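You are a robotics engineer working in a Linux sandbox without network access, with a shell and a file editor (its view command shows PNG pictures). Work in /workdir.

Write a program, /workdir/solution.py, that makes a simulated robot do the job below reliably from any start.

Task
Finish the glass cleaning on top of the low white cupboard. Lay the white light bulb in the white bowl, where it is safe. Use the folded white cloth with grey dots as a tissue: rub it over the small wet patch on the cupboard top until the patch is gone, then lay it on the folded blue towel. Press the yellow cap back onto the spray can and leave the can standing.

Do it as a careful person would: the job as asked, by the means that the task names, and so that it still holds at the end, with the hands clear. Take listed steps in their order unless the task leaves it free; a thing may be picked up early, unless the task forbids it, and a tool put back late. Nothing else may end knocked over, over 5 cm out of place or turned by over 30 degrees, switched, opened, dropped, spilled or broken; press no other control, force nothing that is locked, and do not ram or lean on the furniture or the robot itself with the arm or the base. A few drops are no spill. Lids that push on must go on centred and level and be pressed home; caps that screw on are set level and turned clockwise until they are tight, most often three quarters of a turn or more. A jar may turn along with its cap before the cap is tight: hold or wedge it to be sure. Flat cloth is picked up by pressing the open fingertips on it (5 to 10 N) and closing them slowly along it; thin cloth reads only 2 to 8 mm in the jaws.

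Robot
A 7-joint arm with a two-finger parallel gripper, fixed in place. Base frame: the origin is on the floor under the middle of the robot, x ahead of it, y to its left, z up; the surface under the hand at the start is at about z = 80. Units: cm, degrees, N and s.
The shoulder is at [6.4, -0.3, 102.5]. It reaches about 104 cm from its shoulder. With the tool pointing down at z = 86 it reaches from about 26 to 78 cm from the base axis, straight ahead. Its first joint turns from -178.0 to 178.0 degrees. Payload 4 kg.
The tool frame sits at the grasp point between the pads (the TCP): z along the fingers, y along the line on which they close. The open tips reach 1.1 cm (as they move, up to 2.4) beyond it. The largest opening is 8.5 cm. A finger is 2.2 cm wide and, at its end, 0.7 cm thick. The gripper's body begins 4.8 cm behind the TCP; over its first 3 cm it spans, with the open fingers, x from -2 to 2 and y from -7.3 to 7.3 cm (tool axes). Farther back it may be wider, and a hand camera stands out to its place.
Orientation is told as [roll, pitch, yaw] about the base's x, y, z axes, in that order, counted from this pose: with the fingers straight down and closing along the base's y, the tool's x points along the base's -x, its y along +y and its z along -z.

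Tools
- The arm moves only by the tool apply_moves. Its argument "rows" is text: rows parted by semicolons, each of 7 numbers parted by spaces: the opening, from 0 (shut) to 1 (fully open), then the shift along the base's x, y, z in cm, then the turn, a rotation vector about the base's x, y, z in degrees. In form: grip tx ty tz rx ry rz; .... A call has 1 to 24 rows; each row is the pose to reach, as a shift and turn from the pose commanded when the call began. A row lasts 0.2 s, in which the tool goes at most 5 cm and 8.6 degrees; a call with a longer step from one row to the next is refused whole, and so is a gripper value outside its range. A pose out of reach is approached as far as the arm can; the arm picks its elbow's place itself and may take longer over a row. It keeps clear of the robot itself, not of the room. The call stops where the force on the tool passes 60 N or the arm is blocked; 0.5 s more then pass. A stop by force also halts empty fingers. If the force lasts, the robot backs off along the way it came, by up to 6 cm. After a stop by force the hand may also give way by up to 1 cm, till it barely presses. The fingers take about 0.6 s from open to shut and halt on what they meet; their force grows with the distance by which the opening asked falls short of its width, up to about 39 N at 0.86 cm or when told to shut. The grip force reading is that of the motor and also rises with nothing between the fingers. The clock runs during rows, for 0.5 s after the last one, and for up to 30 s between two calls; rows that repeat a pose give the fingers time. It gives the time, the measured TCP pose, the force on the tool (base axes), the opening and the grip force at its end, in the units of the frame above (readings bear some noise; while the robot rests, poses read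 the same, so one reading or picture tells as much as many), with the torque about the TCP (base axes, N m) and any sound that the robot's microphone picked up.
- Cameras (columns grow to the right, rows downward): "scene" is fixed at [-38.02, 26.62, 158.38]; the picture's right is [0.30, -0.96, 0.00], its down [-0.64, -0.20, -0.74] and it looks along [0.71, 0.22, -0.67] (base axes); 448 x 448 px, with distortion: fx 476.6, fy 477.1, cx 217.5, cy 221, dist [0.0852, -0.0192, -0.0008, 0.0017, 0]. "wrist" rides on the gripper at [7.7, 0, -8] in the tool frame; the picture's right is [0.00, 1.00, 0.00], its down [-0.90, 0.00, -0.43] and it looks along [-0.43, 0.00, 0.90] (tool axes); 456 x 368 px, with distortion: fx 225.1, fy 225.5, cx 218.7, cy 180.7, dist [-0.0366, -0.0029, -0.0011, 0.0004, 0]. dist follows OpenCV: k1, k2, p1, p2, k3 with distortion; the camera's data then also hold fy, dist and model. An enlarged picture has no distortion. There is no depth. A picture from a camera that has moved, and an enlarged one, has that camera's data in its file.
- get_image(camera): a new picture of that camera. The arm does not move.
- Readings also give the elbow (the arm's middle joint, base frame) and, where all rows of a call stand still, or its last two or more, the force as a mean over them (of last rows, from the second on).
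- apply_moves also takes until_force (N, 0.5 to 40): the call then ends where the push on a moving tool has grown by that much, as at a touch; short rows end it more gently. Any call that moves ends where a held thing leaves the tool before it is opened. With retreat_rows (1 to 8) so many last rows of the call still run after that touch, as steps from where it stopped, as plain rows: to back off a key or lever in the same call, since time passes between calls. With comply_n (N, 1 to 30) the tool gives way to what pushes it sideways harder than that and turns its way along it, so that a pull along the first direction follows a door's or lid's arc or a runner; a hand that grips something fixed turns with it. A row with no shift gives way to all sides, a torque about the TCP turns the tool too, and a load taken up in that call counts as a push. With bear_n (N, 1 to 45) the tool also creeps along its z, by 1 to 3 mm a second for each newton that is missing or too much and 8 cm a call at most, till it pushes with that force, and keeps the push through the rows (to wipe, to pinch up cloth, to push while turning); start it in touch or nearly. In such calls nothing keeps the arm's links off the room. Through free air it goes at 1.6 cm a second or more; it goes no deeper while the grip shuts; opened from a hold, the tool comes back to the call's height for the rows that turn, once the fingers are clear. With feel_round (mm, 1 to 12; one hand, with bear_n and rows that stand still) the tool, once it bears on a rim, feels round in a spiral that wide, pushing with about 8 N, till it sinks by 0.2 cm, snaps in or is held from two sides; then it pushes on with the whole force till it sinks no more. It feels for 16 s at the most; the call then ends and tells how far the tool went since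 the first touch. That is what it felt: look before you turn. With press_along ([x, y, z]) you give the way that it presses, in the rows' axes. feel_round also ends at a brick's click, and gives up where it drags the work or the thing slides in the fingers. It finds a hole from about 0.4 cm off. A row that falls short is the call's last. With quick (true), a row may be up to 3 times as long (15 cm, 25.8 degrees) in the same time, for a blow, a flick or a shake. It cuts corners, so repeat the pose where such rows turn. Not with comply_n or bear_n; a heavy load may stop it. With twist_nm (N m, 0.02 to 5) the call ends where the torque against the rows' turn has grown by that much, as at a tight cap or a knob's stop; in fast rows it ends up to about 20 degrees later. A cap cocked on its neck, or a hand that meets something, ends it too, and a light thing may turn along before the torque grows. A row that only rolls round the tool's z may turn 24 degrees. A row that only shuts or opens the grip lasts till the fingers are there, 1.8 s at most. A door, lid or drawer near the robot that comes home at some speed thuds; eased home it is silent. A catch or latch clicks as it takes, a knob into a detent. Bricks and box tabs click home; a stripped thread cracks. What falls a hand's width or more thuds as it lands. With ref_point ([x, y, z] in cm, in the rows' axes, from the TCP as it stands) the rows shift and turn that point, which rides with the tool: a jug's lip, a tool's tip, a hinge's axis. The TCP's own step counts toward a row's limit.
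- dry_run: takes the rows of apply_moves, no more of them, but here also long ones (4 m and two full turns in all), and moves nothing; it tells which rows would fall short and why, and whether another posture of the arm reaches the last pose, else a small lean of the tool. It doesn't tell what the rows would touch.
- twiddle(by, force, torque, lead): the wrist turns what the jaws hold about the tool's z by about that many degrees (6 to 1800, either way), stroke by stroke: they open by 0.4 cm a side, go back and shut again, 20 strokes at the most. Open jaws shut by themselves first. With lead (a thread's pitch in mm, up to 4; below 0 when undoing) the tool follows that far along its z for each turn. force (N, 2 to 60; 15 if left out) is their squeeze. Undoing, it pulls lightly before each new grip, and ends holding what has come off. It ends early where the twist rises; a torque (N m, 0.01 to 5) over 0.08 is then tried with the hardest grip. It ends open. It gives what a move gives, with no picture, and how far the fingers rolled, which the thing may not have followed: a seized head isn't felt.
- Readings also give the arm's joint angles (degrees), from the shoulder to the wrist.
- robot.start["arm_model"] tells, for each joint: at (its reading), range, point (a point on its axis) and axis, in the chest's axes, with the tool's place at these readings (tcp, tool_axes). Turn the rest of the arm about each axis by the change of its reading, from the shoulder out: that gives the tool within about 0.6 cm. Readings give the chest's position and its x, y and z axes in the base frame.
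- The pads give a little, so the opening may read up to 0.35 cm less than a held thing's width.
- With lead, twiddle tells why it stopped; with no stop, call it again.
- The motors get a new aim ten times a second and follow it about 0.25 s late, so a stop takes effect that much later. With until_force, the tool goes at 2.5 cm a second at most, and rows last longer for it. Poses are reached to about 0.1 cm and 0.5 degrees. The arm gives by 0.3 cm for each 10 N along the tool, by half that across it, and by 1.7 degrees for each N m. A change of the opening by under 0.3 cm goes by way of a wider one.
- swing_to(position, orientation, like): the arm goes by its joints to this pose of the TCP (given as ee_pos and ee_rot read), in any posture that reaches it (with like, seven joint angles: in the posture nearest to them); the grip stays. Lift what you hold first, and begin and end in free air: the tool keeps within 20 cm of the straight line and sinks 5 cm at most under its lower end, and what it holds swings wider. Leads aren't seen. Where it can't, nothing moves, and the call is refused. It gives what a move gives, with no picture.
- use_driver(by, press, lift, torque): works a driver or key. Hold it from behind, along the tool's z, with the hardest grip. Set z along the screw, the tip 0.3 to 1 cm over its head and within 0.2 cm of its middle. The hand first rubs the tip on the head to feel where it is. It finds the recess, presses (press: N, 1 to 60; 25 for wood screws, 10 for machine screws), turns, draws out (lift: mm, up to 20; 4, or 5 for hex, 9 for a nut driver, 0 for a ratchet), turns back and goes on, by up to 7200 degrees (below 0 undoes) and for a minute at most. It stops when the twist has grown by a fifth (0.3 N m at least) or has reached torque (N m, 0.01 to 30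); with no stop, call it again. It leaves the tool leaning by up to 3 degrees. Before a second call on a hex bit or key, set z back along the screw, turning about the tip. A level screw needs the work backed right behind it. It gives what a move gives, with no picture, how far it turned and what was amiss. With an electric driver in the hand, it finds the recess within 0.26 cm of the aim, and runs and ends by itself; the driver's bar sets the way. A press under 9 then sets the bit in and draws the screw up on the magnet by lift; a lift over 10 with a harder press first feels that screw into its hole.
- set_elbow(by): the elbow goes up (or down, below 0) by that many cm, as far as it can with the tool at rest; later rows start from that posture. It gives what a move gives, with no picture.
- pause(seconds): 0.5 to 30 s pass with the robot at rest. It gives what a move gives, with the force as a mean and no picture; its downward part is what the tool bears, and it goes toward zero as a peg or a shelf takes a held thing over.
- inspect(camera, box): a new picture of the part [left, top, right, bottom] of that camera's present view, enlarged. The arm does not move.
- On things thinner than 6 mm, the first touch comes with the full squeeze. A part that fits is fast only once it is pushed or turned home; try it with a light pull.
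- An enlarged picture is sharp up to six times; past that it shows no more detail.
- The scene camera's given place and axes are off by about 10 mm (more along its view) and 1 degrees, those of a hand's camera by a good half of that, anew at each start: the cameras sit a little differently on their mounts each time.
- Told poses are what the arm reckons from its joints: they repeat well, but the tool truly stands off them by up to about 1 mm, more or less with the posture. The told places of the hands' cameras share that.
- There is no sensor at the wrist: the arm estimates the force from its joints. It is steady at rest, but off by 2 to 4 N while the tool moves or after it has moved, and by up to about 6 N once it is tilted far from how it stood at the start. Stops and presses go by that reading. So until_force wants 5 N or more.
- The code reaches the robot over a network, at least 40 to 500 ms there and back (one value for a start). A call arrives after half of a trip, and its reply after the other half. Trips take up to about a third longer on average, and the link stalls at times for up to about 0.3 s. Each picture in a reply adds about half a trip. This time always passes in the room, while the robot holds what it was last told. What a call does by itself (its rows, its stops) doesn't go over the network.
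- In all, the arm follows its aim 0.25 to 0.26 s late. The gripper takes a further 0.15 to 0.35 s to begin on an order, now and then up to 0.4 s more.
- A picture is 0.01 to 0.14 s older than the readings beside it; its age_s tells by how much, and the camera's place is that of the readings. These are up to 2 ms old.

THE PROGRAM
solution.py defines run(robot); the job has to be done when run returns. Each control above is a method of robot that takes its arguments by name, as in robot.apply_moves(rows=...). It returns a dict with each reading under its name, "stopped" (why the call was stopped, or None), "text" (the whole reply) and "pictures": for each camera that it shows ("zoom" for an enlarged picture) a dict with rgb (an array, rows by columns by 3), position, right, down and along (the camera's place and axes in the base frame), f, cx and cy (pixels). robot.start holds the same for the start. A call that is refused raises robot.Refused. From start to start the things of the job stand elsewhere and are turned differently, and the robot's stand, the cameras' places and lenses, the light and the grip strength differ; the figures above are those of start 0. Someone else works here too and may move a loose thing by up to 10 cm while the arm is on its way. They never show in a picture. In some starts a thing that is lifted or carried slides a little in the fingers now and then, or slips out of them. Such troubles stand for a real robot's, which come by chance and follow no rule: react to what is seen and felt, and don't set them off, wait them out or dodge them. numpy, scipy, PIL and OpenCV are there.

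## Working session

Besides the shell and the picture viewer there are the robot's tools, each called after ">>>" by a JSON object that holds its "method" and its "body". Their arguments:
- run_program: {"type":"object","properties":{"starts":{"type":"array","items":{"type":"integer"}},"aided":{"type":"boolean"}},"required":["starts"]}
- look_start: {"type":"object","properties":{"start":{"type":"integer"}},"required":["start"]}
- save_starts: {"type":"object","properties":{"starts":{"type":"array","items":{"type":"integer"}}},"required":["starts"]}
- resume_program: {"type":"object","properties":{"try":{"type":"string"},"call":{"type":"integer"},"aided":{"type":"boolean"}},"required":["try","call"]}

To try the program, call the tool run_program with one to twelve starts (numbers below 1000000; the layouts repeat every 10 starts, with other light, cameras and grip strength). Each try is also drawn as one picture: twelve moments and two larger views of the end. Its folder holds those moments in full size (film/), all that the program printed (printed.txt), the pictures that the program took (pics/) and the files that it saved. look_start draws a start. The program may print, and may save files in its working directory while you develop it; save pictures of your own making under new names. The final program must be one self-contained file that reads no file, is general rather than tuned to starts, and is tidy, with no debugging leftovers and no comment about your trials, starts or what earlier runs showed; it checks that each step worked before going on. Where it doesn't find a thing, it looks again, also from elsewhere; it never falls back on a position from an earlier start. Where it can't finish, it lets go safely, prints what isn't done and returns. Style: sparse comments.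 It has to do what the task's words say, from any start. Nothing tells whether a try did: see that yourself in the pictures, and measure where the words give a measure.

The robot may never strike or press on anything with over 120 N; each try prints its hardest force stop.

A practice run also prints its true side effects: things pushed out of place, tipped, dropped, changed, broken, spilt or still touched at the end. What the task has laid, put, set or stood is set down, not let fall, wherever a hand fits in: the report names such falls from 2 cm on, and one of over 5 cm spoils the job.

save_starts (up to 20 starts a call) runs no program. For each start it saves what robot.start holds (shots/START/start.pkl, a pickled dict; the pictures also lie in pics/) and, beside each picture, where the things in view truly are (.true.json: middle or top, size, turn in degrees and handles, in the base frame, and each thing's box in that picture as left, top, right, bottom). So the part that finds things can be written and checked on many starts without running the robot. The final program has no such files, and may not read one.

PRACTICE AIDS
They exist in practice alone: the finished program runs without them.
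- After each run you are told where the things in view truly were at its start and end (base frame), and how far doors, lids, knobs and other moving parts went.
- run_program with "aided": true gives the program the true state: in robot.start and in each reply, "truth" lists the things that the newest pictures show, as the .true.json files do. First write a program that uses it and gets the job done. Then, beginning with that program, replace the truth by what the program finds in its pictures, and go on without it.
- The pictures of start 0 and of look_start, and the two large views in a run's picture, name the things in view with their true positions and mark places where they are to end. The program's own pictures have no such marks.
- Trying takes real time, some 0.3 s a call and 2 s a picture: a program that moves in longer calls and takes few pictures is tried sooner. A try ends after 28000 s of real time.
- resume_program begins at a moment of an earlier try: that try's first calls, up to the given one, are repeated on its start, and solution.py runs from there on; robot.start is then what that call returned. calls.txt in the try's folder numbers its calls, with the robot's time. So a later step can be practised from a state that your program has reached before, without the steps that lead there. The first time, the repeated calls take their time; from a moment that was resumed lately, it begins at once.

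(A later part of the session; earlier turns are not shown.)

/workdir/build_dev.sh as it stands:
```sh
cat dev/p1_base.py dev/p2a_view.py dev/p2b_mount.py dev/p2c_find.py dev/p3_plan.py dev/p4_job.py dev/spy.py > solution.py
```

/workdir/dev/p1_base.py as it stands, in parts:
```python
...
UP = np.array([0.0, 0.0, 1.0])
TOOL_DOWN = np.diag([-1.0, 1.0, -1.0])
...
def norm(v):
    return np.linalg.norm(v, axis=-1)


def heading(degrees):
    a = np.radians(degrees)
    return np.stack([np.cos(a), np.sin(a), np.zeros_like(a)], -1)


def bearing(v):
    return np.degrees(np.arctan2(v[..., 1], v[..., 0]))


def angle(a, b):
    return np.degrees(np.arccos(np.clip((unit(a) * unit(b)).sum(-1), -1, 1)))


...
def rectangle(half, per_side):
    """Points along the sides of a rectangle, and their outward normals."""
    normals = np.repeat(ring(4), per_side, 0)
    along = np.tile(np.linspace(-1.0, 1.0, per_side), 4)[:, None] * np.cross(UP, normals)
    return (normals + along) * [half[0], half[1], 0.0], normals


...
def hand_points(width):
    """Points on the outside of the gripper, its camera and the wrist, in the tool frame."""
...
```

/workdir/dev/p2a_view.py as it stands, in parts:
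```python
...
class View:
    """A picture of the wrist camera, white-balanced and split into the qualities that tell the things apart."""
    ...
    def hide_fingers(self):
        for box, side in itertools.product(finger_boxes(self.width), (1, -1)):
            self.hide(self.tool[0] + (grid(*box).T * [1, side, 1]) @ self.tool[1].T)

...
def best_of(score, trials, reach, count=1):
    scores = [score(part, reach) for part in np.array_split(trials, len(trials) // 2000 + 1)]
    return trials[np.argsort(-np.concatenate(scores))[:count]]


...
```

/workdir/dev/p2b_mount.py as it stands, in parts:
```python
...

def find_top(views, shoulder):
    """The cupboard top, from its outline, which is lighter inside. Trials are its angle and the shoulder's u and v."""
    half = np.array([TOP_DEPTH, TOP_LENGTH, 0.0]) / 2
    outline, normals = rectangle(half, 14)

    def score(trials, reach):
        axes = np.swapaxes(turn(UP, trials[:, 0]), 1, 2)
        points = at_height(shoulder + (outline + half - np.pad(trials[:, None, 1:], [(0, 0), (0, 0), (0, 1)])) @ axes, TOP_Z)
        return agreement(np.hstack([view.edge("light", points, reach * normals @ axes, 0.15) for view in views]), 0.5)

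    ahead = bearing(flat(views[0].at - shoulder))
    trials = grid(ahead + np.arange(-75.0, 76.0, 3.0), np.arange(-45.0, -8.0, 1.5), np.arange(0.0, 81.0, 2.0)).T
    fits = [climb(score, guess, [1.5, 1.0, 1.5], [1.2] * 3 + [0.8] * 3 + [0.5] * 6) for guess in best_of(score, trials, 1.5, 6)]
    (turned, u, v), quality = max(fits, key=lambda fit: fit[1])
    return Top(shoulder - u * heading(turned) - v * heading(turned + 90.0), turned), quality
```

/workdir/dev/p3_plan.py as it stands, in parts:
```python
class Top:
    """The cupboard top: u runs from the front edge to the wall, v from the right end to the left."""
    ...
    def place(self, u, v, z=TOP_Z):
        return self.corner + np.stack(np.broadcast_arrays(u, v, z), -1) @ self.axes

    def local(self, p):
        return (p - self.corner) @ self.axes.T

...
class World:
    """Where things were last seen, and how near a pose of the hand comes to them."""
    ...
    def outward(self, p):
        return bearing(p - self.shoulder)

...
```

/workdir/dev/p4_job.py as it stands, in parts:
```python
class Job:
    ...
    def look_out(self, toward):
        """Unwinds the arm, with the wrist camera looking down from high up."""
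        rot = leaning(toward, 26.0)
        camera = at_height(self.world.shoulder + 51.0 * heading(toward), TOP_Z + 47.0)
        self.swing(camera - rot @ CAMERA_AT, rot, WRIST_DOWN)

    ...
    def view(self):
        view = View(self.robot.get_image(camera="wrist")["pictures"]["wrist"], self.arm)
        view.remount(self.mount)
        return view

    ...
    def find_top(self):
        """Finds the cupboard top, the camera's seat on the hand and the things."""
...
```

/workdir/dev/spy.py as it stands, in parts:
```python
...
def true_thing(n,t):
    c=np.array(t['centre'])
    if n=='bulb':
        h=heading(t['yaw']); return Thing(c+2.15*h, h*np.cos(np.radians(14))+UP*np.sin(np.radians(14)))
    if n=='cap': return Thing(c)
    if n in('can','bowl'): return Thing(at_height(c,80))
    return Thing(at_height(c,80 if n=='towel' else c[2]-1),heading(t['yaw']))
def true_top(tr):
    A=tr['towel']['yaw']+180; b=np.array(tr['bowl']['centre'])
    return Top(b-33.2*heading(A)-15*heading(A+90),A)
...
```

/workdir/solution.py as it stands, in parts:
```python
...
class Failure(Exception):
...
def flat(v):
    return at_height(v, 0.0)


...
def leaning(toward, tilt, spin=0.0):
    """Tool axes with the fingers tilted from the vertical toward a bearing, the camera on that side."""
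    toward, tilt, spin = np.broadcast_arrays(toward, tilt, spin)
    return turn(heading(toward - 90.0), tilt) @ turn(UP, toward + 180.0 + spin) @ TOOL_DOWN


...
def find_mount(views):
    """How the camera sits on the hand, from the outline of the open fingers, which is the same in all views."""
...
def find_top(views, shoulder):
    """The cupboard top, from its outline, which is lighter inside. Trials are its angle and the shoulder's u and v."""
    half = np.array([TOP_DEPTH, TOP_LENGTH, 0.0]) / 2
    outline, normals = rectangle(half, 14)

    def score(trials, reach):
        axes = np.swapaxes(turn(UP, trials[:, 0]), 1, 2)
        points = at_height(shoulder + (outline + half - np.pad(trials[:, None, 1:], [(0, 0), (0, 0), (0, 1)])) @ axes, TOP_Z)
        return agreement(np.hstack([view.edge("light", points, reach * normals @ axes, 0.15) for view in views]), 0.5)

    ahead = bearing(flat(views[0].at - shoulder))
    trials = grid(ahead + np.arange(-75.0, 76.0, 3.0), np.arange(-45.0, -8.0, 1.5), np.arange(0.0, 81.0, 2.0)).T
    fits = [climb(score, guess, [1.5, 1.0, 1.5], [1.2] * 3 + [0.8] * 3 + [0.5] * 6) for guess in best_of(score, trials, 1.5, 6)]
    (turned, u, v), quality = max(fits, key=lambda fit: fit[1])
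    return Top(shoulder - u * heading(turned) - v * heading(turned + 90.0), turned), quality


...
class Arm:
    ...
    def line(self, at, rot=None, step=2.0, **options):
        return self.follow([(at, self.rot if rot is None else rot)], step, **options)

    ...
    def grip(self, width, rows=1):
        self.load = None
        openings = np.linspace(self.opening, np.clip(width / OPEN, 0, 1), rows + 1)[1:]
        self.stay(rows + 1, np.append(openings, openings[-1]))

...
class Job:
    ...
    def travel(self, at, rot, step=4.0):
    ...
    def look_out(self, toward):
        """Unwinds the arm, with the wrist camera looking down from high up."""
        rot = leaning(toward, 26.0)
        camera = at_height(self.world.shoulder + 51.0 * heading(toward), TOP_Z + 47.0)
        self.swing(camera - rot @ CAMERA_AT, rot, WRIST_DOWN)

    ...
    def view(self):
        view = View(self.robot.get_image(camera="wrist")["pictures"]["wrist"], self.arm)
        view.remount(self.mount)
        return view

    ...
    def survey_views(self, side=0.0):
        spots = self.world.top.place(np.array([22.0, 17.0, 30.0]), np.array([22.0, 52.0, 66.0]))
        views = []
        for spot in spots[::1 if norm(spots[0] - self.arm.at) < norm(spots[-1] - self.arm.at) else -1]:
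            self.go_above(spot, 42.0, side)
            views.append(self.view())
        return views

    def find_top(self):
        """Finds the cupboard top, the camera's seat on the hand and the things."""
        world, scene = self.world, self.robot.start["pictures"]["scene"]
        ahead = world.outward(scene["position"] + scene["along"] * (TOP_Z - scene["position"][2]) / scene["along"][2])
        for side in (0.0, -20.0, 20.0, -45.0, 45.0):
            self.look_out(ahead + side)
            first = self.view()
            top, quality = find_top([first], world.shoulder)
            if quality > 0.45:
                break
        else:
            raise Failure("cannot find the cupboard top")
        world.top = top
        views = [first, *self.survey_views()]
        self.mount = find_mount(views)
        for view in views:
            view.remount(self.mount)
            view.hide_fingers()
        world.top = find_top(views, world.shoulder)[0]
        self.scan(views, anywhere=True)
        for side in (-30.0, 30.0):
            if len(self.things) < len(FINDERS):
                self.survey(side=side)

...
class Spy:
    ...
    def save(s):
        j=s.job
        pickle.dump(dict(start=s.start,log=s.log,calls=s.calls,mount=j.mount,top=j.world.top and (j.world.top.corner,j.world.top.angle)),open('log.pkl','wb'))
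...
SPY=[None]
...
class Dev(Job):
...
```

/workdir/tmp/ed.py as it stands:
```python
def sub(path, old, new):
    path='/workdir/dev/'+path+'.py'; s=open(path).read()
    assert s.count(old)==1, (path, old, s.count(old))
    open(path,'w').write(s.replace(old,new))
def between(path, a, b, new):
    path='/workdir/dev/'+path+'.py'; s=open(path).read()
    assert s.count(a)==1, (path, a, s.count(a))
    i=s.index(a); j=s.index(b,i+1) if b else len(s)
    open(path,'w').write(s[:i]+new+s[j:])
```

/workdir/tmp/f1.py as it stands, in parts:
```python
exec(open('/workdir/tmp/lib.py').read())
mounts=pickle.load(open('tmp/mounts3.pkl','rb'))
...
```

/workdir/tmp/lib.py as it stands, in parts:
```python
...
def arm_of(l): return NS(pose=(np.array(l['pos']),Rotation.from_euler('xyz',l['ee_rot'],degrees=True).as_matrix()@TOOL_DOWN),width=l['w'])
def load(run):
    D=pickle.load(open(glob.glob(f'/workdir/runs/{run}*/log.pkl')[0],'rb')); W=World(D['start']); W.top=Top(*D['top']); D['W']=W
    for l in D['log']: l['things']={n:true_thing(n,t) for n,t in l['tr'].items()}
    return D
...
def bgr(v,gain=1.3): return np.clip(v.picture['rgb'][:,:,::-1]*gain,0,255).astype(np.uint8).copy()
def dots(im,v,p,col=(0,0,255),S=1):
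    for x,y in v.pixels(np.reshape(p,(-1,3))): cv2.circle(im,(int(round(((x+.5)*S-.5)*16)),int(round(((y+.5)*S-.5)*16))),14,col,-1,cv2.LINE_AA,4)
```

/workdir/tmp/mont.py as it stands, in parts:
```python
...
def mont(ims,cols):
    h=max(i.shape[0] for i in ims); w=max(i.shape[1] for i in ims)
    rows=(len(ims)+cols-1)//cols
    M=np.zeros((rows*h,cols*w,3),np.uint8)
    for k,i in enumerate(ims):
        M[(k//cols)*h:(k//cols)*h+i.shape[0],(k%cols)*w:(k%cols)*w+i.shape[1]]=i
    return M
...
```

View /workdir/tmp/a.png

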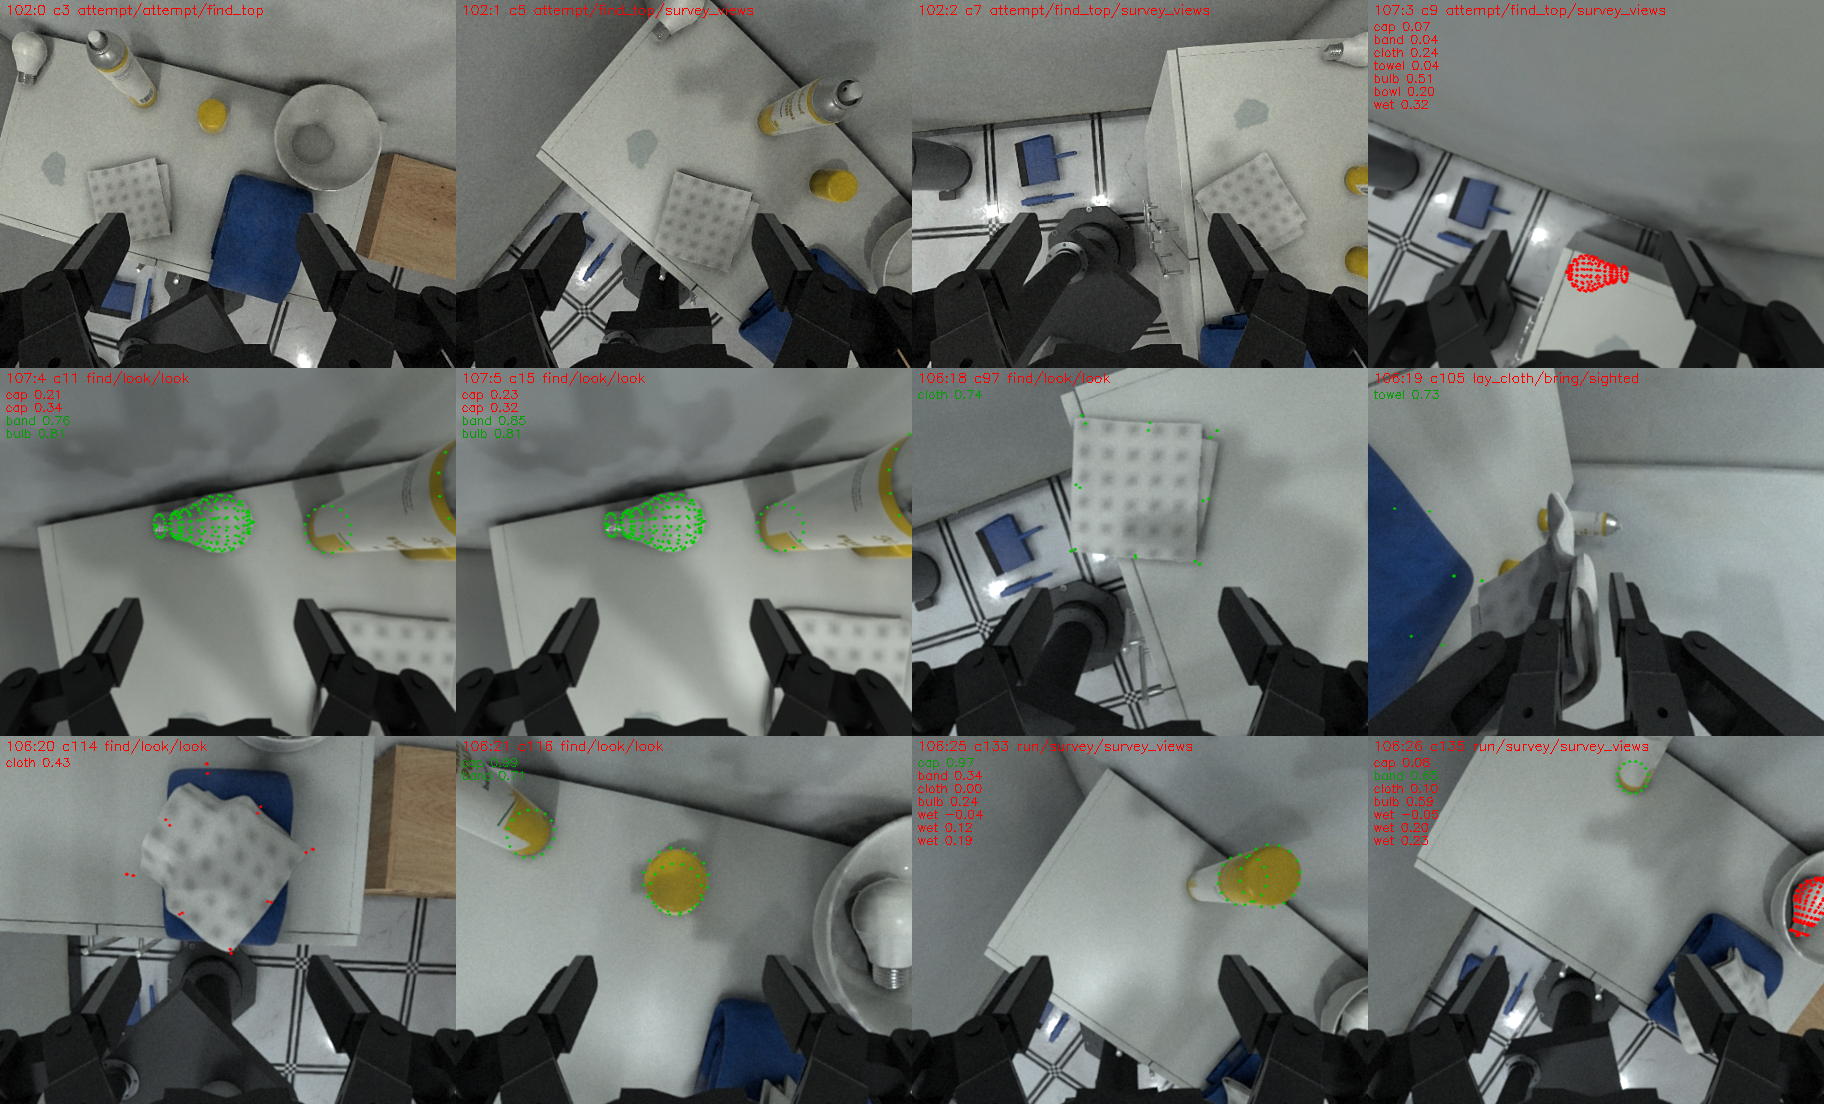

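View /workdir/runs/019_start106/film.png

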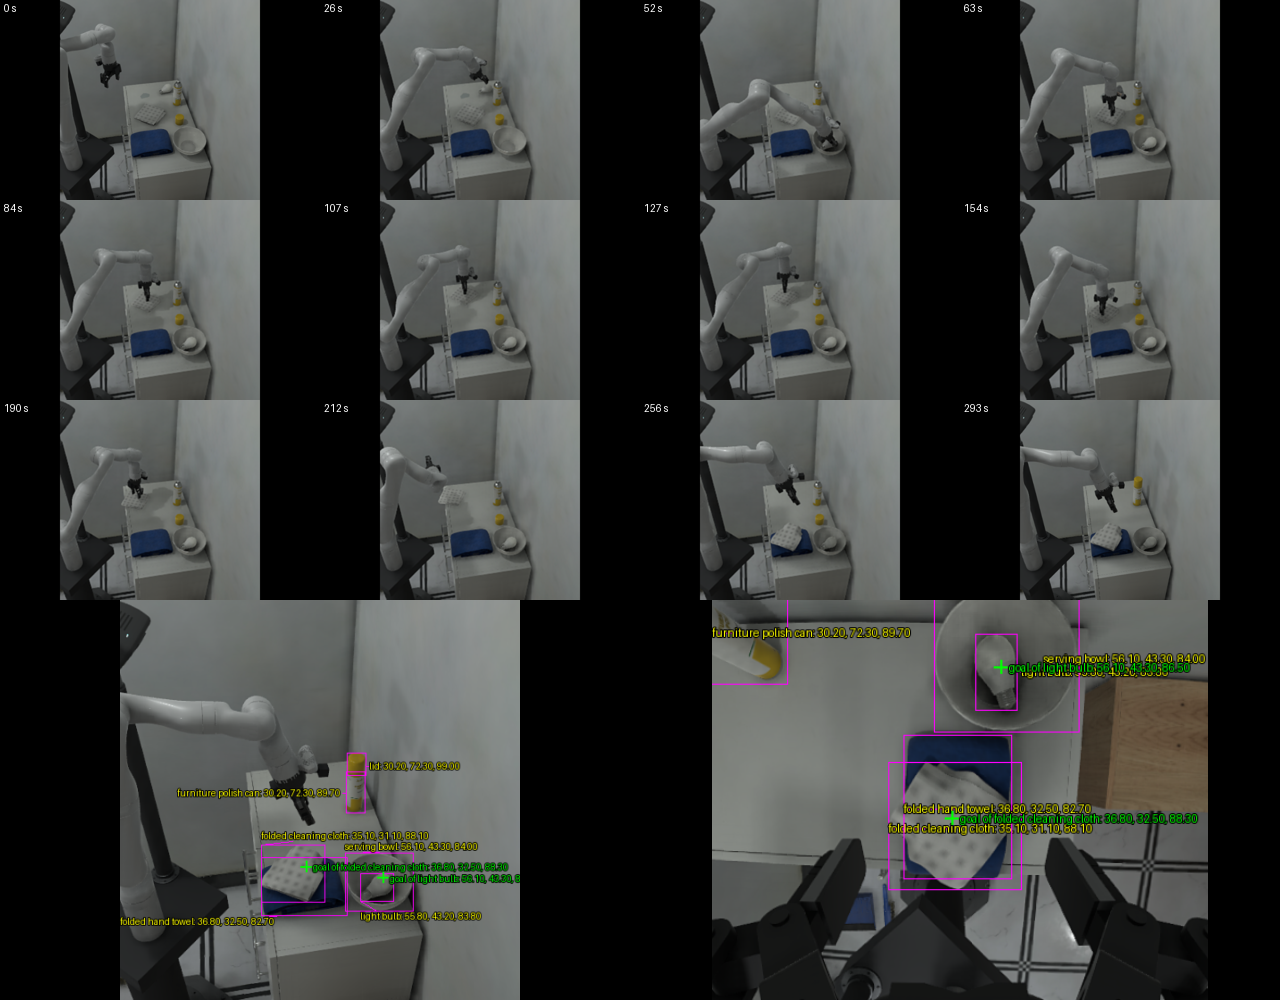

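```bash
cd /workdir && cat > tmp/f2.py <<'E'
exec(open('/workdir/tmp/lib.py').read())
ims=[]
TRUE={}
for run in sorted(glob.glob('runs/017_*')+glob.glob('runs/018_*')+glob.glob('runs/019_*')):
    D=pickle.load(open(run+'/log.pkl','rb')); W=World(D['start']); k=int(run.split('start')[1])%10
    if D['log'][0]['tr']: TRUE[k]=true_top(D['log'][0]['tr'])
    l=D['log'][0]; v=View(l['pic'],arm_of(l)); top,q=find_top([v],W.shoulder); T=TRUE[k]
    v2=copy.copy(v); v2.hide_fingers(); top2,q2=find_top([v2],W.shoulder)
    print(run[5:],'q %.2f'%q,T.local(top.corner)[:2],'%.1f'%(top.angle-T.angle),'| q %.2f'%q2,T.local(top2.corner)[:2],'%.1f'%(top2.angle-T.angle),'shoulder',T.local(W.shoulder),'look %.0f'%(W.outward(v.at)-T.angle))
    if norm(top.corner-T.corner)>3 or q<0.55:
        im=bgr(v); o=rectangle([21,40],14)[0]+[21,40,80]
        dots(im,v,top.place(*o.T)); dots(im,v,T.place(*o.T),(0,255,0)); cv2.putText(im,run[5:],(5,14),0,.5,(0,0,255)); ims.append(im)
cv2.imwrite('tmp/a.png',mont(ims,4))
E
OMP_NUM_THREADS=1 python3 tmp/f2.py
```

```text
017_start40 q 0.70 [-1.74 -0.04] -1.1 | q 0.85 [-0.36 -0.1 ] 0.3 shoulder [-27.4   19.41 102.48] look 36
017_start41 q 0.61 [0.44 0.78] -0.3 | q 0.76 [0.63 0.69] -0.1 shoulder [-32.97  19.2  102.49] look 34
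017_start42 q 0.53 [-0.3  -1.01] -0.2 | q 0.69 [ 0.27 -0.87] 0.2 shoulder [-27.51  19.29 102.46] look 35
017_start43 q 0.59 [-1.35 -0.38] -0.9 | q 0.62 [-1.37 -0.37] -0.9 shoulder [-32.44  14.34 102.49] look 7
017_start44 q 0.64 [0.18 1.16] -360.4 | q 0.81 [0.26 1.17] -360.3 shoulder [-25.62  18.75 102.48] look -321
017_start45 q 0.44 [ 0.03 19.74] -0.9 | q 0.59 [0.35 0.54] 0.1 shoulder [-32.98  19.21 102.48] look 10
017_start46 q 0.62 [ 0.92 -0.05] 0.1 | q 0.75 [ 0.67 -0.02] -0.0 shoulder [-32.68  19.25 102.49] look 35
017_start47 q 0.67 [-1.27  1.24] -0.8 | q 0.74 [-1.28  1.24] -0.8 shoulder [-32.59  19.31 102.47] look 31
017_start48 q 0.60 [ 1.45 -1.1 ] 0.2 | q 0.75 [ 1.59 -1.14] 0.4 shoulder [-27.75  19.21 102.48] look 29
017_start49 q 0.79 [-0.44  0.03] -360.4 | q 0.92 [-0.2  -0.08] -360.2 shoulder [-31.54  23.69 102.47] look -331
018_start50 q 0.63 [0.78 0.63] 0.1 | q 0.83 [1.96 0.08] 1.4 shoulder [-27.55  19.28 102.5 ] look 39
018_start53 q 0.57 [ 0.49 -0.32] -0.3 | q 0.71 [ 1.37 -0.39] 0.4 shoulder [-33.01  14.19 102.49] look 34
019_start101 q 0.60 [-0.74  0.08] -0.6 | q 0.70 [-0.76  0.06] -0.6 shoulder [-32.98  19.19 102.46] look 28
019_start102 q 0.58 [42.62 41.43] 89.7 | q 0.73 [0.62 0.7 ] -0.2 shoulder [-28.05  19.24 102.47] look 15
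019_start104 q 0.77 [-1.38 -0.17] -361.2 | q 0.91 [ 0.12 -0.55] -359.8 shoulder [-25.62  18.78 102.47] look -319
019_start105 q 0.44 [-0.86 -0.5 ] -0.0 | q 0.64 [-0.88 -0.  ] -0.9 shoulder [-32.6   19.29 102.49] look 36
019_start106 q 0.61 [ 1.57 -0.63] 0.7 | q 0.78 [ 1.07 -0.64] 0.4 shoulder [-32.53  19.33 102.47] look 37
019_start107 q 0.45 [10.27 30.22] 35.8 | q 0.57 [-1.07  0.8 ] -0.7 shoulder [-33.21  19.29 102.48] look 9
```

View /workdir/tmp/a.png

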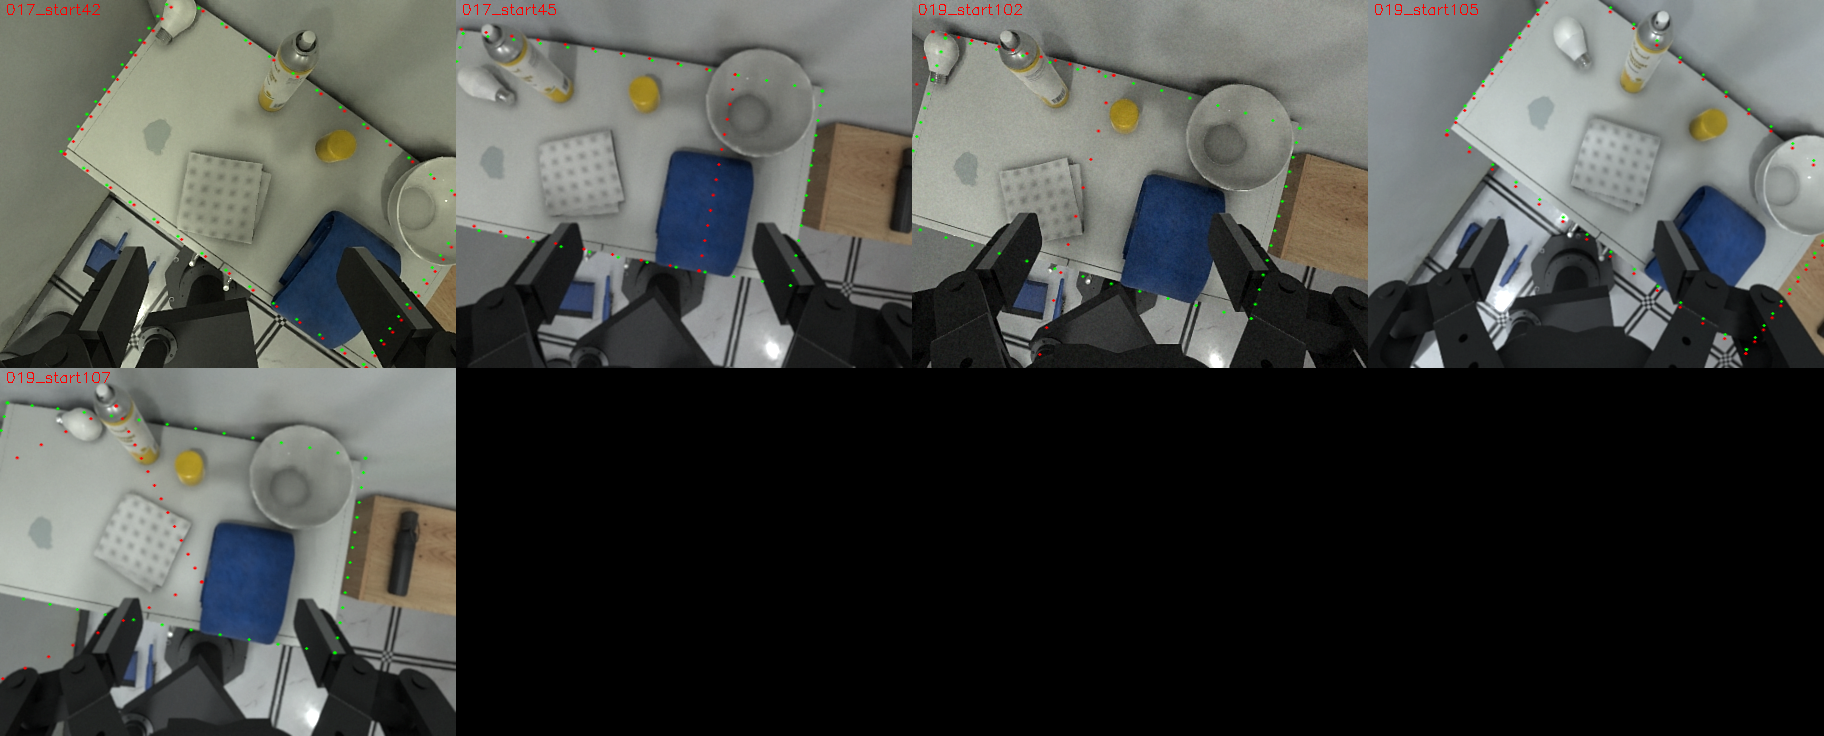

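```bash
cd /workdir && cat > tmp/f3.py <<'E'
exec(open('/workdir/tmp/lib.py').read())
src=open('dev/p2b_mount.py').read(); src=src[src.index('def find_top'):].replace('def find_top','def ft').replace('best_of(score, trials, 1.5, 6)','best_of(score, trials, 1.5, 300)[[0,1,2,3,4,5,*range(6,300,6)]]')
src=src[:src.index('    (turned, u, v), quality')]+'    return [(Top(shoulder - u * heading(turned) - v * heading(turned + 90.0), turned), q) for (turned,u,v),q in fits]\n'
exec(src)
TRUE={}
for run in sorted(glob.glob('runs/017_*')+glob.glob('runs/018_*')+glob.glob('runs/019_*')):
    D=pickle.load(open(run+'/log.pkl','rb')); W=World(D['start']); k=int(run.split('start')[1])%10
    if D['log'][0]['tr']: TRUE[k]=true_top(D['log'][0]['tr'])
    l=D['log'][0]; v=View(l['pic'],arm_of(l)); v.hide_fingers(); T=TRUE[k]; s=View(D['start']['pictures']['scene'],arm_of(l))
    out=[]
    for views in ([v],[v,s]):
        fits=ft(views,W.shoulder); err=[norm(t.place(21,40)-T.place(21,40))+abs((t.angle-T.angle+180)%360-180)*.7 for t,q in fits]
        b=int(np.argmax([q for t,q in fits[:6]]))
        out.append('best6 q%.2f e%.1f wrong %.2f'%(fits[b][1],err[b],max([q for (t,q),e in zip(fits,err) if e>7]+[0])))
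    print(run[5:],' | '.join(out))
E
OMP_NUM_THREADS=1 python3 tmp/f3.py
```

```text
017_start40 best6 q0.85 e0.7 wrong 0.65 | best6 q0.38 e7.1 wrong 0.38
017_start41 best6 q0.76 e1.0 wrong 0.60 | best6 q0.49 e1.5 wrong 0.39
017_start42 best6 q0.69 e1.0 wrong 0.59 | best6 q0.51 e1.0 wrong 0.38
017_start43 best6 q0.62 e1.7 wrong 0.48 | best6 q0.32 e2.1 wrong 0.32
017_start44 best6 q0.81 e1.4 wrong 0.58 | best6 q0.77 e1.8 wrong 0.49
017_start45 best6 q0.59 e0.7 wrong 0.43 | best6 q0.50 e0.7 wrong 0.56
017_start46 best6 q0.75 e0.7 wrong 0.56 | best6 q0.62 e1.5 wrong 0.45
017_start47 best6 q0.74 e1.8 wrong 0.54 | best6 q0.53 e0.8 wrong 0.36
017_start48 best6 q0.75 e1.9 wrong 0.65 | best6 q0.35 e91.5 wrong 0.35
017_start49 best6 q0.92 e0.3 wrong 0.59 | best6 q0.37 e1.6 wrong 0.27
018_start50 best6 q0.83 e2.1 wrong 0.59 | best6 q0.52 e2.2 wrong 0.32
018_start53 best6 q0.71 e1.4 wrong 0.56 | best6 q0.41 e2.0 wrong 0.29
019_start101 best6 q0.70 e0.8 wrong 0.55 | best6 q0.63 e0.8 wrong 0.53
019_start102 best6 q0.73 e1.2 wrong 0.60 | best6 q0.43 e92.7 wrong 0.43
019_start104 best6 q0.91 e0.6 wrong 0.60 | best6 q0.60 e1.4 wrong 0.43
019_start105 best6 q0.64 e1.1 wrong 0.44 | best6 q0.51 e5.4 wrong 0.41
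019_start106 best6 q0.78 e1.2 wrong 0.46 | best6 q0.50 e3.3 wrong 0.29
019_start107 best6 q0.57 e1.3 wrong 0.55 | best6 q0.41 e1.9 wrong 0.45
```

```bash
cd /workdir && cat > tmp/f4.py <<'E'
exec(open('/workdir/tmp/lib.py').read())
D=load('019_start107'); W=D['W']; T=true_top(pickle.load(open('runs/017_start47/log.pkl','rb'))['log'][0]['tr'])
print('top err',T.local(W.top.corner),W.top.angle-T.angle, T.local(W.top.place(42,60)))
print([ (f[0],W.top.local(f[4]),bearing(f[5])) for f in D['log'][4]['fits'] if f[-1]>.6])
A=pickle.load(open('runs/017_start47/log.pkl','rb')); b=true_thing('bulb',A['log'][0]['tr']['bulb']); print('true',T.local(b.at),bearing(b.axis))
for c in A['calls'][8:20]:
    r=c['r']
    if 'ee_pos' in r:
        rot=Rotation.from_euler('xyz',r['ee_rot'],degrees=True).as_matrix()@TOOL_DOWN
        p=T.local(np.array(r['ee_pos'])+hand_points(r['gripper_width'])@rot.T)
        print(c['n'],T.local(np.array(r['ee_pos'])),r['gripper_width'],'tilt %.0f'%angle(rot[:,2],-UP),'max u %.2f'%p[:,0].max(),p[p[:,0].argmax()],r['wrist_force'])
E
OMP_NUM_THREADS=1 python3 tmp/f4.py; python3 -c "
import cv2
im=cv2.imread('runs/019_start107/film/'+sorted(__import__('os').listdir('runs/019_start107/film'))[1]); print(im.shape)"; ls runs/019_start107/film
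```

```text
top err [-0.31 -0.15  0.  ] -0.14850050998921205 [41.85 59.74 80.  ]
[('can', array([35.83, 46.63, 80.  ]), np.float64(0.0)), ('bulb', array([38.29, 58.94, 82.9 ]), np.float64(-55.16171885069522))]
true [38.13 58.72 82.9 ] -57.00000000000001
11 [33.63 58.81 92.51] 8.52 tilt 25 max u 38.84 [38.84 59.5  94.54] [-2.4, -0.6, 0.1]
14 [36.21 58.78 87.06] 8.52 tilt 25 max u 41.41 [41.41 59.51 89.08] [-1.8, -0.7, -1.8]
15 [37.75 58.73 83.6 ] 8.52 tilt 25 max u 42.95 [42.95 59.47 85.63] [-3.5, -1.3, 0.2]
16 [37.81 58.73 83.65] 5.84 tilt 25 max u 42.15 [42.15 59.47 84.36] [-2.1, -0.3, 1.7]
17 [37.32 58.77 86.  ] 5.84 tilt 25 max u 41.66 [41.66 59.52 86.71] [-3.2, 0.1, -0.8]
18 [32.43 15.12 94.97] 5.84 tilt 1 max u 38.69 [ 38.69  15.74 101.06] [-1.8, -1.5, -0.2]
19 [32.95 13.2  94.93] 5.84 tilt 0 max u 39.36 [ 39.36  13.79 104.7 ] [-1.9, 0.0, -1.0]
(400, 640, 3)
00_0s.png
01_29s.png
02_51s.png
03_74s.png
04_94s.png
05_113s.png
06_146s.png
07_176s.png
08_209s.png
09_249s.png
10_296s.png
11_340s.png
```

```bash
cd /workdir && python3 - <<'E'
exec(open('/workdir/tmp/ed.py').read())
between('p4_job','        for side in (0.0, -20.0, 20.0, -45.0, 45.0):','        self.mount = find_mount(views)','''        views = []
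        for side in (15.0, -15.0, 0.0, -35.0, 30.0, -55.0):
            self.look_out(ahead + side)
            views.append(self.view())
            views[-1].hide_fingers()
            top, quality = find_top(views, world.shoulder)
            if len(views) > 1 and quality > 0.55:
                break
        if quality < 0.45:
            raise Failure("cannot find the cupboard top")
        world.top = top
        views += self.survey_views()
''')
sub('p2b_mount','ahead = bearing(flat(views[0].at - shoulder))','ahead = bearing(np.mean([view.at for view in views], 0) - shoulder)')
E
cat > dev/x_wall.py <<'E'

def run(robot):
    SPY[0]=robot=Spy(robot); robot.job=job=Dev(robot)
    try:
        job.find_top(); T=true_top(robot.tr); arm=job.arm
        print('top err',T.local(job.world.top.corner),job.world.top.angle-T.angle)
        rot=leaning(T.angle,65.0); job.travel(T.place(36.,26.,106.),rot); arm.grip(0.)
        arm.line(T.place(38.,26.,106.),rot)
        print(arm.line(T.place(47.,26.,106.),rot,0.15,until_force=5.0))
        p=T.local(arm.at+hand_points(0.)@arm.rot.T); print('TCP',T.local(arm.at),'max u',p[:,0].max(),robot.last['wrist_force'])
        arm.line(T.place(34.,26.,106.),rot)
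    finally: robot.save()
E
sh build_dev.sh; cat dev/x_wall.py >> solution.py
```

```text
(no output)
```

>>> {"method": "run_program", "body": {"starts": [102,107,104,45], "aided": true}}

```text
start 102: the program ran to its end; ended at 42 s after 16 calls; force stops 0; side effects: none; picture: runs/020_start102/film.png
truly, at the start (base frame, cm): light bulb middle [10.8, 84.4, 82.9], turned 39.0 degrees; serving bowl middle [52.5, 39.8, 84.0], turned -135.0 degrees; folded cleaning cloth middle [14.7, 48.2, 81.0], turned 69.0 degrees; folded hand towel middle [33.2, 29.0, 82.7], turned -135.0 degrees; furniture polish can middle [27.7, 66.5, 89.7], turned -104.0 degrees; lid middle [37.5, 54.4, 82.6], turned -135.0 degrees
truly, at the end (base frame, cm): light bulb middle [10.8, 84.4, 82.9], turned 39.0 degrees; serving bowl middle [52.5, 39.8, 84.0], turned -135.0 degrees; folded cleaning cloth middle [14.7, 48.2, 81.0], turned 69.0 degrees; folded hand towel middle [33.2, 29.0, 82.7], turned -135.0 degrees; furniture polish can middle [27.7, 66.5, 89.7], turned -104.0 degrees; lid middle [37.5, 54.4, 82.6], turned -135.0 degrees
top err [-0.33146208 -0.23132131  0.        ] -0.1767848345459626
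stopped in row 19: the force on the tool changed by as much as was asked; the commanded pose now lies on the row's line, as far along as the tool got
TCP [ 40.34177849  26.01672365 106.03      ] max u 42.95327025031157 [2.3, 0.6, -0.8]

start 107: the program crashed; ended at 23 s after 10 calls; force stops 0; side effects: none; picture: runs/020_start107/film.png
truly, at the start (base frame, cm): light bulb middle [27.5, 79.6, 82.9], turned -57.0 degrees; serving bowl middle [56.1, 43.4, 84.0], turned -135.0 degrees; folded cleaning cloth middle [24.1, 51.8, 81.0], turned -63.0 degrees; folded hand towel middle [36.8, 32.5, 82.7], turned -135.0 degrees; furniture polish can middle [35.7, 67.3, 89.7], turned -48.0 degrees
truly, at the end (base frame, cm): light bulb middle [27.5, 79.6, 82.9], turned -57.0 degrees; serving bowl middle [56.1, 43.4, 84.0], turned -135.0 degrees; folded cleaning cloth middle [24.1, 51.8, 81.0], turned -63.0 degrees; folded hand towel middle [36.8, 32.5, 82.7], turned -135.0 degrees; furniture polish can middle [35.7, 67.3, 89.7], turned -48.0 degrees
Traceback (most recent call last):
  File "solution.py", line 1418, in run
    job.find_top(); T=true_top(robot.tr); arm=job.arm
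    ~~~~~~~~~~~~^^
  File "solution.py", line 902, in find_top
    self.look_out(ahead + side)
    ~~~~~~~~~~~~~^^^^^^^^^^^^^^
  File "solution.py", line 772, in look_out
    self.swing(camera - rot @ CAMERA_AT, rot, WRIST_DOWN)
    ~~~~~~~~~~^^^^^^^^^^^^^^^^^^^^^^^^^^^^^^^^^^^^^^^^^^^
  File "solution.py", line 766, in swing
    self.arm.swing(at, rot, [toward, 10.0, 0.0, 100.0, *wrist])
    ~~~~~~~~~~~~~~^^^^^^^^^^^^^^^^^^^^^^^^^^^^^^^^^^^^^^^^^^^^^
  File "solution.py", line 716, in swing
    self.take(self.robot.swing_to(position=at.tolist(), orientation=orientation.tolist(), like=like))
              ~~~~~~~~~~~~~~~~~~~^^^^^^^^^^^^^^^^^^^^^^^^^^^^^^^^^^^^^^^^^^^^^^^^^^^^^^^^^^^^^^^^^^^
  File "solution.py", line 1360, in call
    r=getattr(s.r,name)(**kw); s.n+=1
Refused: it found no way there; nothing moved

start 104: the program ran to its end; ended at 38 s after 15 calls; force stops 0; side effects: none; picture: runs/020_start104/film.png
truly, at the start (base frame, cm): light bulb middle [54.3, 56.9, 82.9], turned -180.0 degrees; serving bowl middle [65.3, -4.0, 84.0], turned 180.0 degrees; folded cleaning cloth middle [46.4, 24.9, 81.0], turned 11.0 degrees; folded hand towel middle [44.0, 2.0, 82.7], turned 180.0 degrees; furniture polish can middle [65.7, 25.4, 89.7], turned 102.0 degrees
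truly, at the end (base frame, cm): light bulb middle [54.3, 56.9, 82.9], turned -180.0 degrees; serving bowl middle [65.3, -4.0, 84.0], turned 180.0 degrees; folded cleaning cloth middle [46.4, 24.9, 81.0], turned 11.0 degrees; folded hand towel middle [44.0, 2.0, 82.7], turned 180.0 degrees; furniture polish can middle [65.7, 25.4, 89.7], turned 102.0 degrees; lid middle [65.0, 17.0, 82.6], turned 180.0 degrees
top err [ 0.3303402  -0.47621518  0.        ] -359.7500088597937
stopped in row 18: the force on the tool changed by as much as was asked; the commanded pose now lies on the row's line, as far along as the tool got
TCP [ 40.28  25.99 105.95] max u 42.893068104383715 [-2.9, -1.1, -1.1]

start 45: the program ran to its end; ended at 38 s after 15 calls; force stops 0; side effects: none; picture: runs/020_start45/film.png
truly, at the start (base frame, cm): light bulb middle [16.0, 78.3, 82.9], turned 115.0 degrees; serving bowl middle [56.1, 43.4, 84.0], turned -135.0 degrees; folded cleaning cloth middle [21.1, 52.8, 81.0], turned -26.0 degrees; folded hand towel middle [36.8, 32.5, 82.7], turned -135.0 degrees; furniture polish can middle [27.6, 70.2, 89.7], turned -60.0 degrees; lid middle [41.0, 58.0, 82.6], turned -135.0 degrees
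truly, at the end (base frame, cm): light bulb middle [16.0, 78.3, 82.9], turned 115.0 degrees; serving bowl middle [56.1, 43.4, 84.0], turned -135.0 degrees; folded cleaning cloth middle [21.1, 52.8, 81.0], turned -26.0 degrees; folded hand towel middle [36.8, 32.5, 82.7], turned -135.0 degrees; furniture polish can middle [27.6, 70.2, 89.7], turned -60.0 degrees; lid middle [41.0, 58.0, 82.6], turned -135.0 degrees
top err [-0.48934747 -0.23838012  0.        ] -0.1966820000901066
stopped in row 17: the force on the tool changed by as much as was asked; the commanded pose now lies on the row's line, as far along as the tool got
TCP [ 40.22157034  25.92479977 106.06      ] max u 42.83399697436936 [-3.6, -1.6, -0.5]
```

```bash
cd /workdir; cat > tmp/f5.py <<'E'
exec(open('/workdir/tmp/lib.py').read())
ims=[]
for run in sorted(glob.glob('runs/020_*')):
    D=pickle.load(open(run+'/log.pkl','rb')); W=World(D['start']); T=true_top(D['log'][1]['tr']); views=[]
    for l in D['log']:
        if 'survey' in l['tag']: break
        v=View(l['pic'],arm_of(l)); v.hide_fingers(); views.append(v); top,q=find_top(views,W.shoulder)
        print(run,len(views),'q %.2f'%q,T.local(top.corner)[:2],'%.1f'%(top.angle-T.angle),'look %.0f'%(W.outward(v.at)-T.angle))
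        im=bgr(v); o=rectangle([21,40],14)[0]+[21,40,80]; dots(im,v,top.place(*o.T)); cv2.putText(im,run[5:],(5,14),0,.5,(0,0,255)); ims.append(im)
cv2.imwrite('tmp/a.png',mont(ims,4))
E
OMP_NUM_THREADS=1 python3 tmp/f5.py; grep -n -i "refus\|no way" runs/019_start101/calls.txt runs/020_start107/calls.txt | head; sed -n 103,114p runs/019_start101/calls.txt | cut -c1-250;  cat runs/020_start107/calls.txt | cut -c1-250
```

```text
runs/020_start102 1 q 0.75 [1.11 0.68] 0.3 look 30
runs/020_start102 2 q 0.67 [0.96 0.65] 0.2 look -0
runs/020_start104 1 q 0.89 [-0.35 -0.78] -360.0 look -304
runs/020_start104 2 q 0.79 [ 0.   -0.66] -359.7 look -334
runs/020_start107 1 q 0.65 [41.37 37.56] 89.3 look 25
runs/020_start107 2 q 0.46 [-1.09  1.36] -0.9 look -5
runs/020_start107 3 q 0.48 [-1.18  1.42] -1.0 look 9
runs/020_start107 4 q 0.45 [-1.13  1.25] -1.0 look -25
runs/020_start45 1 q 0.74 [0.57 0.63] 0.2 look 25
runs/020_start45 2 q 0.67 [0.35 0.67] -0.1 look -5
103 257.1 s get_image
104 260.9 s apply_moves
105 263.0 s apply_moves
106 266.2 s apply_moves
107 266.7 s get_image
108 270.1 s apply_moves
109 270.5 s get_image
110 274.4 s apply_moves
111 283.5 s swing_to
112 288.0 s apply_moves
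113 292.4 s apply_moves
114 295.9 s apply_moves
1 1.0 s apply_moves
2 8.9 s swing_to
3 9.1 s get_image
4 12.1 s swing_to
5 12.3 s get_image
6 15.8 s swing_to
7 16.0 s get_image
8 20.5 s swing_to
9 20.7 s get_image
```

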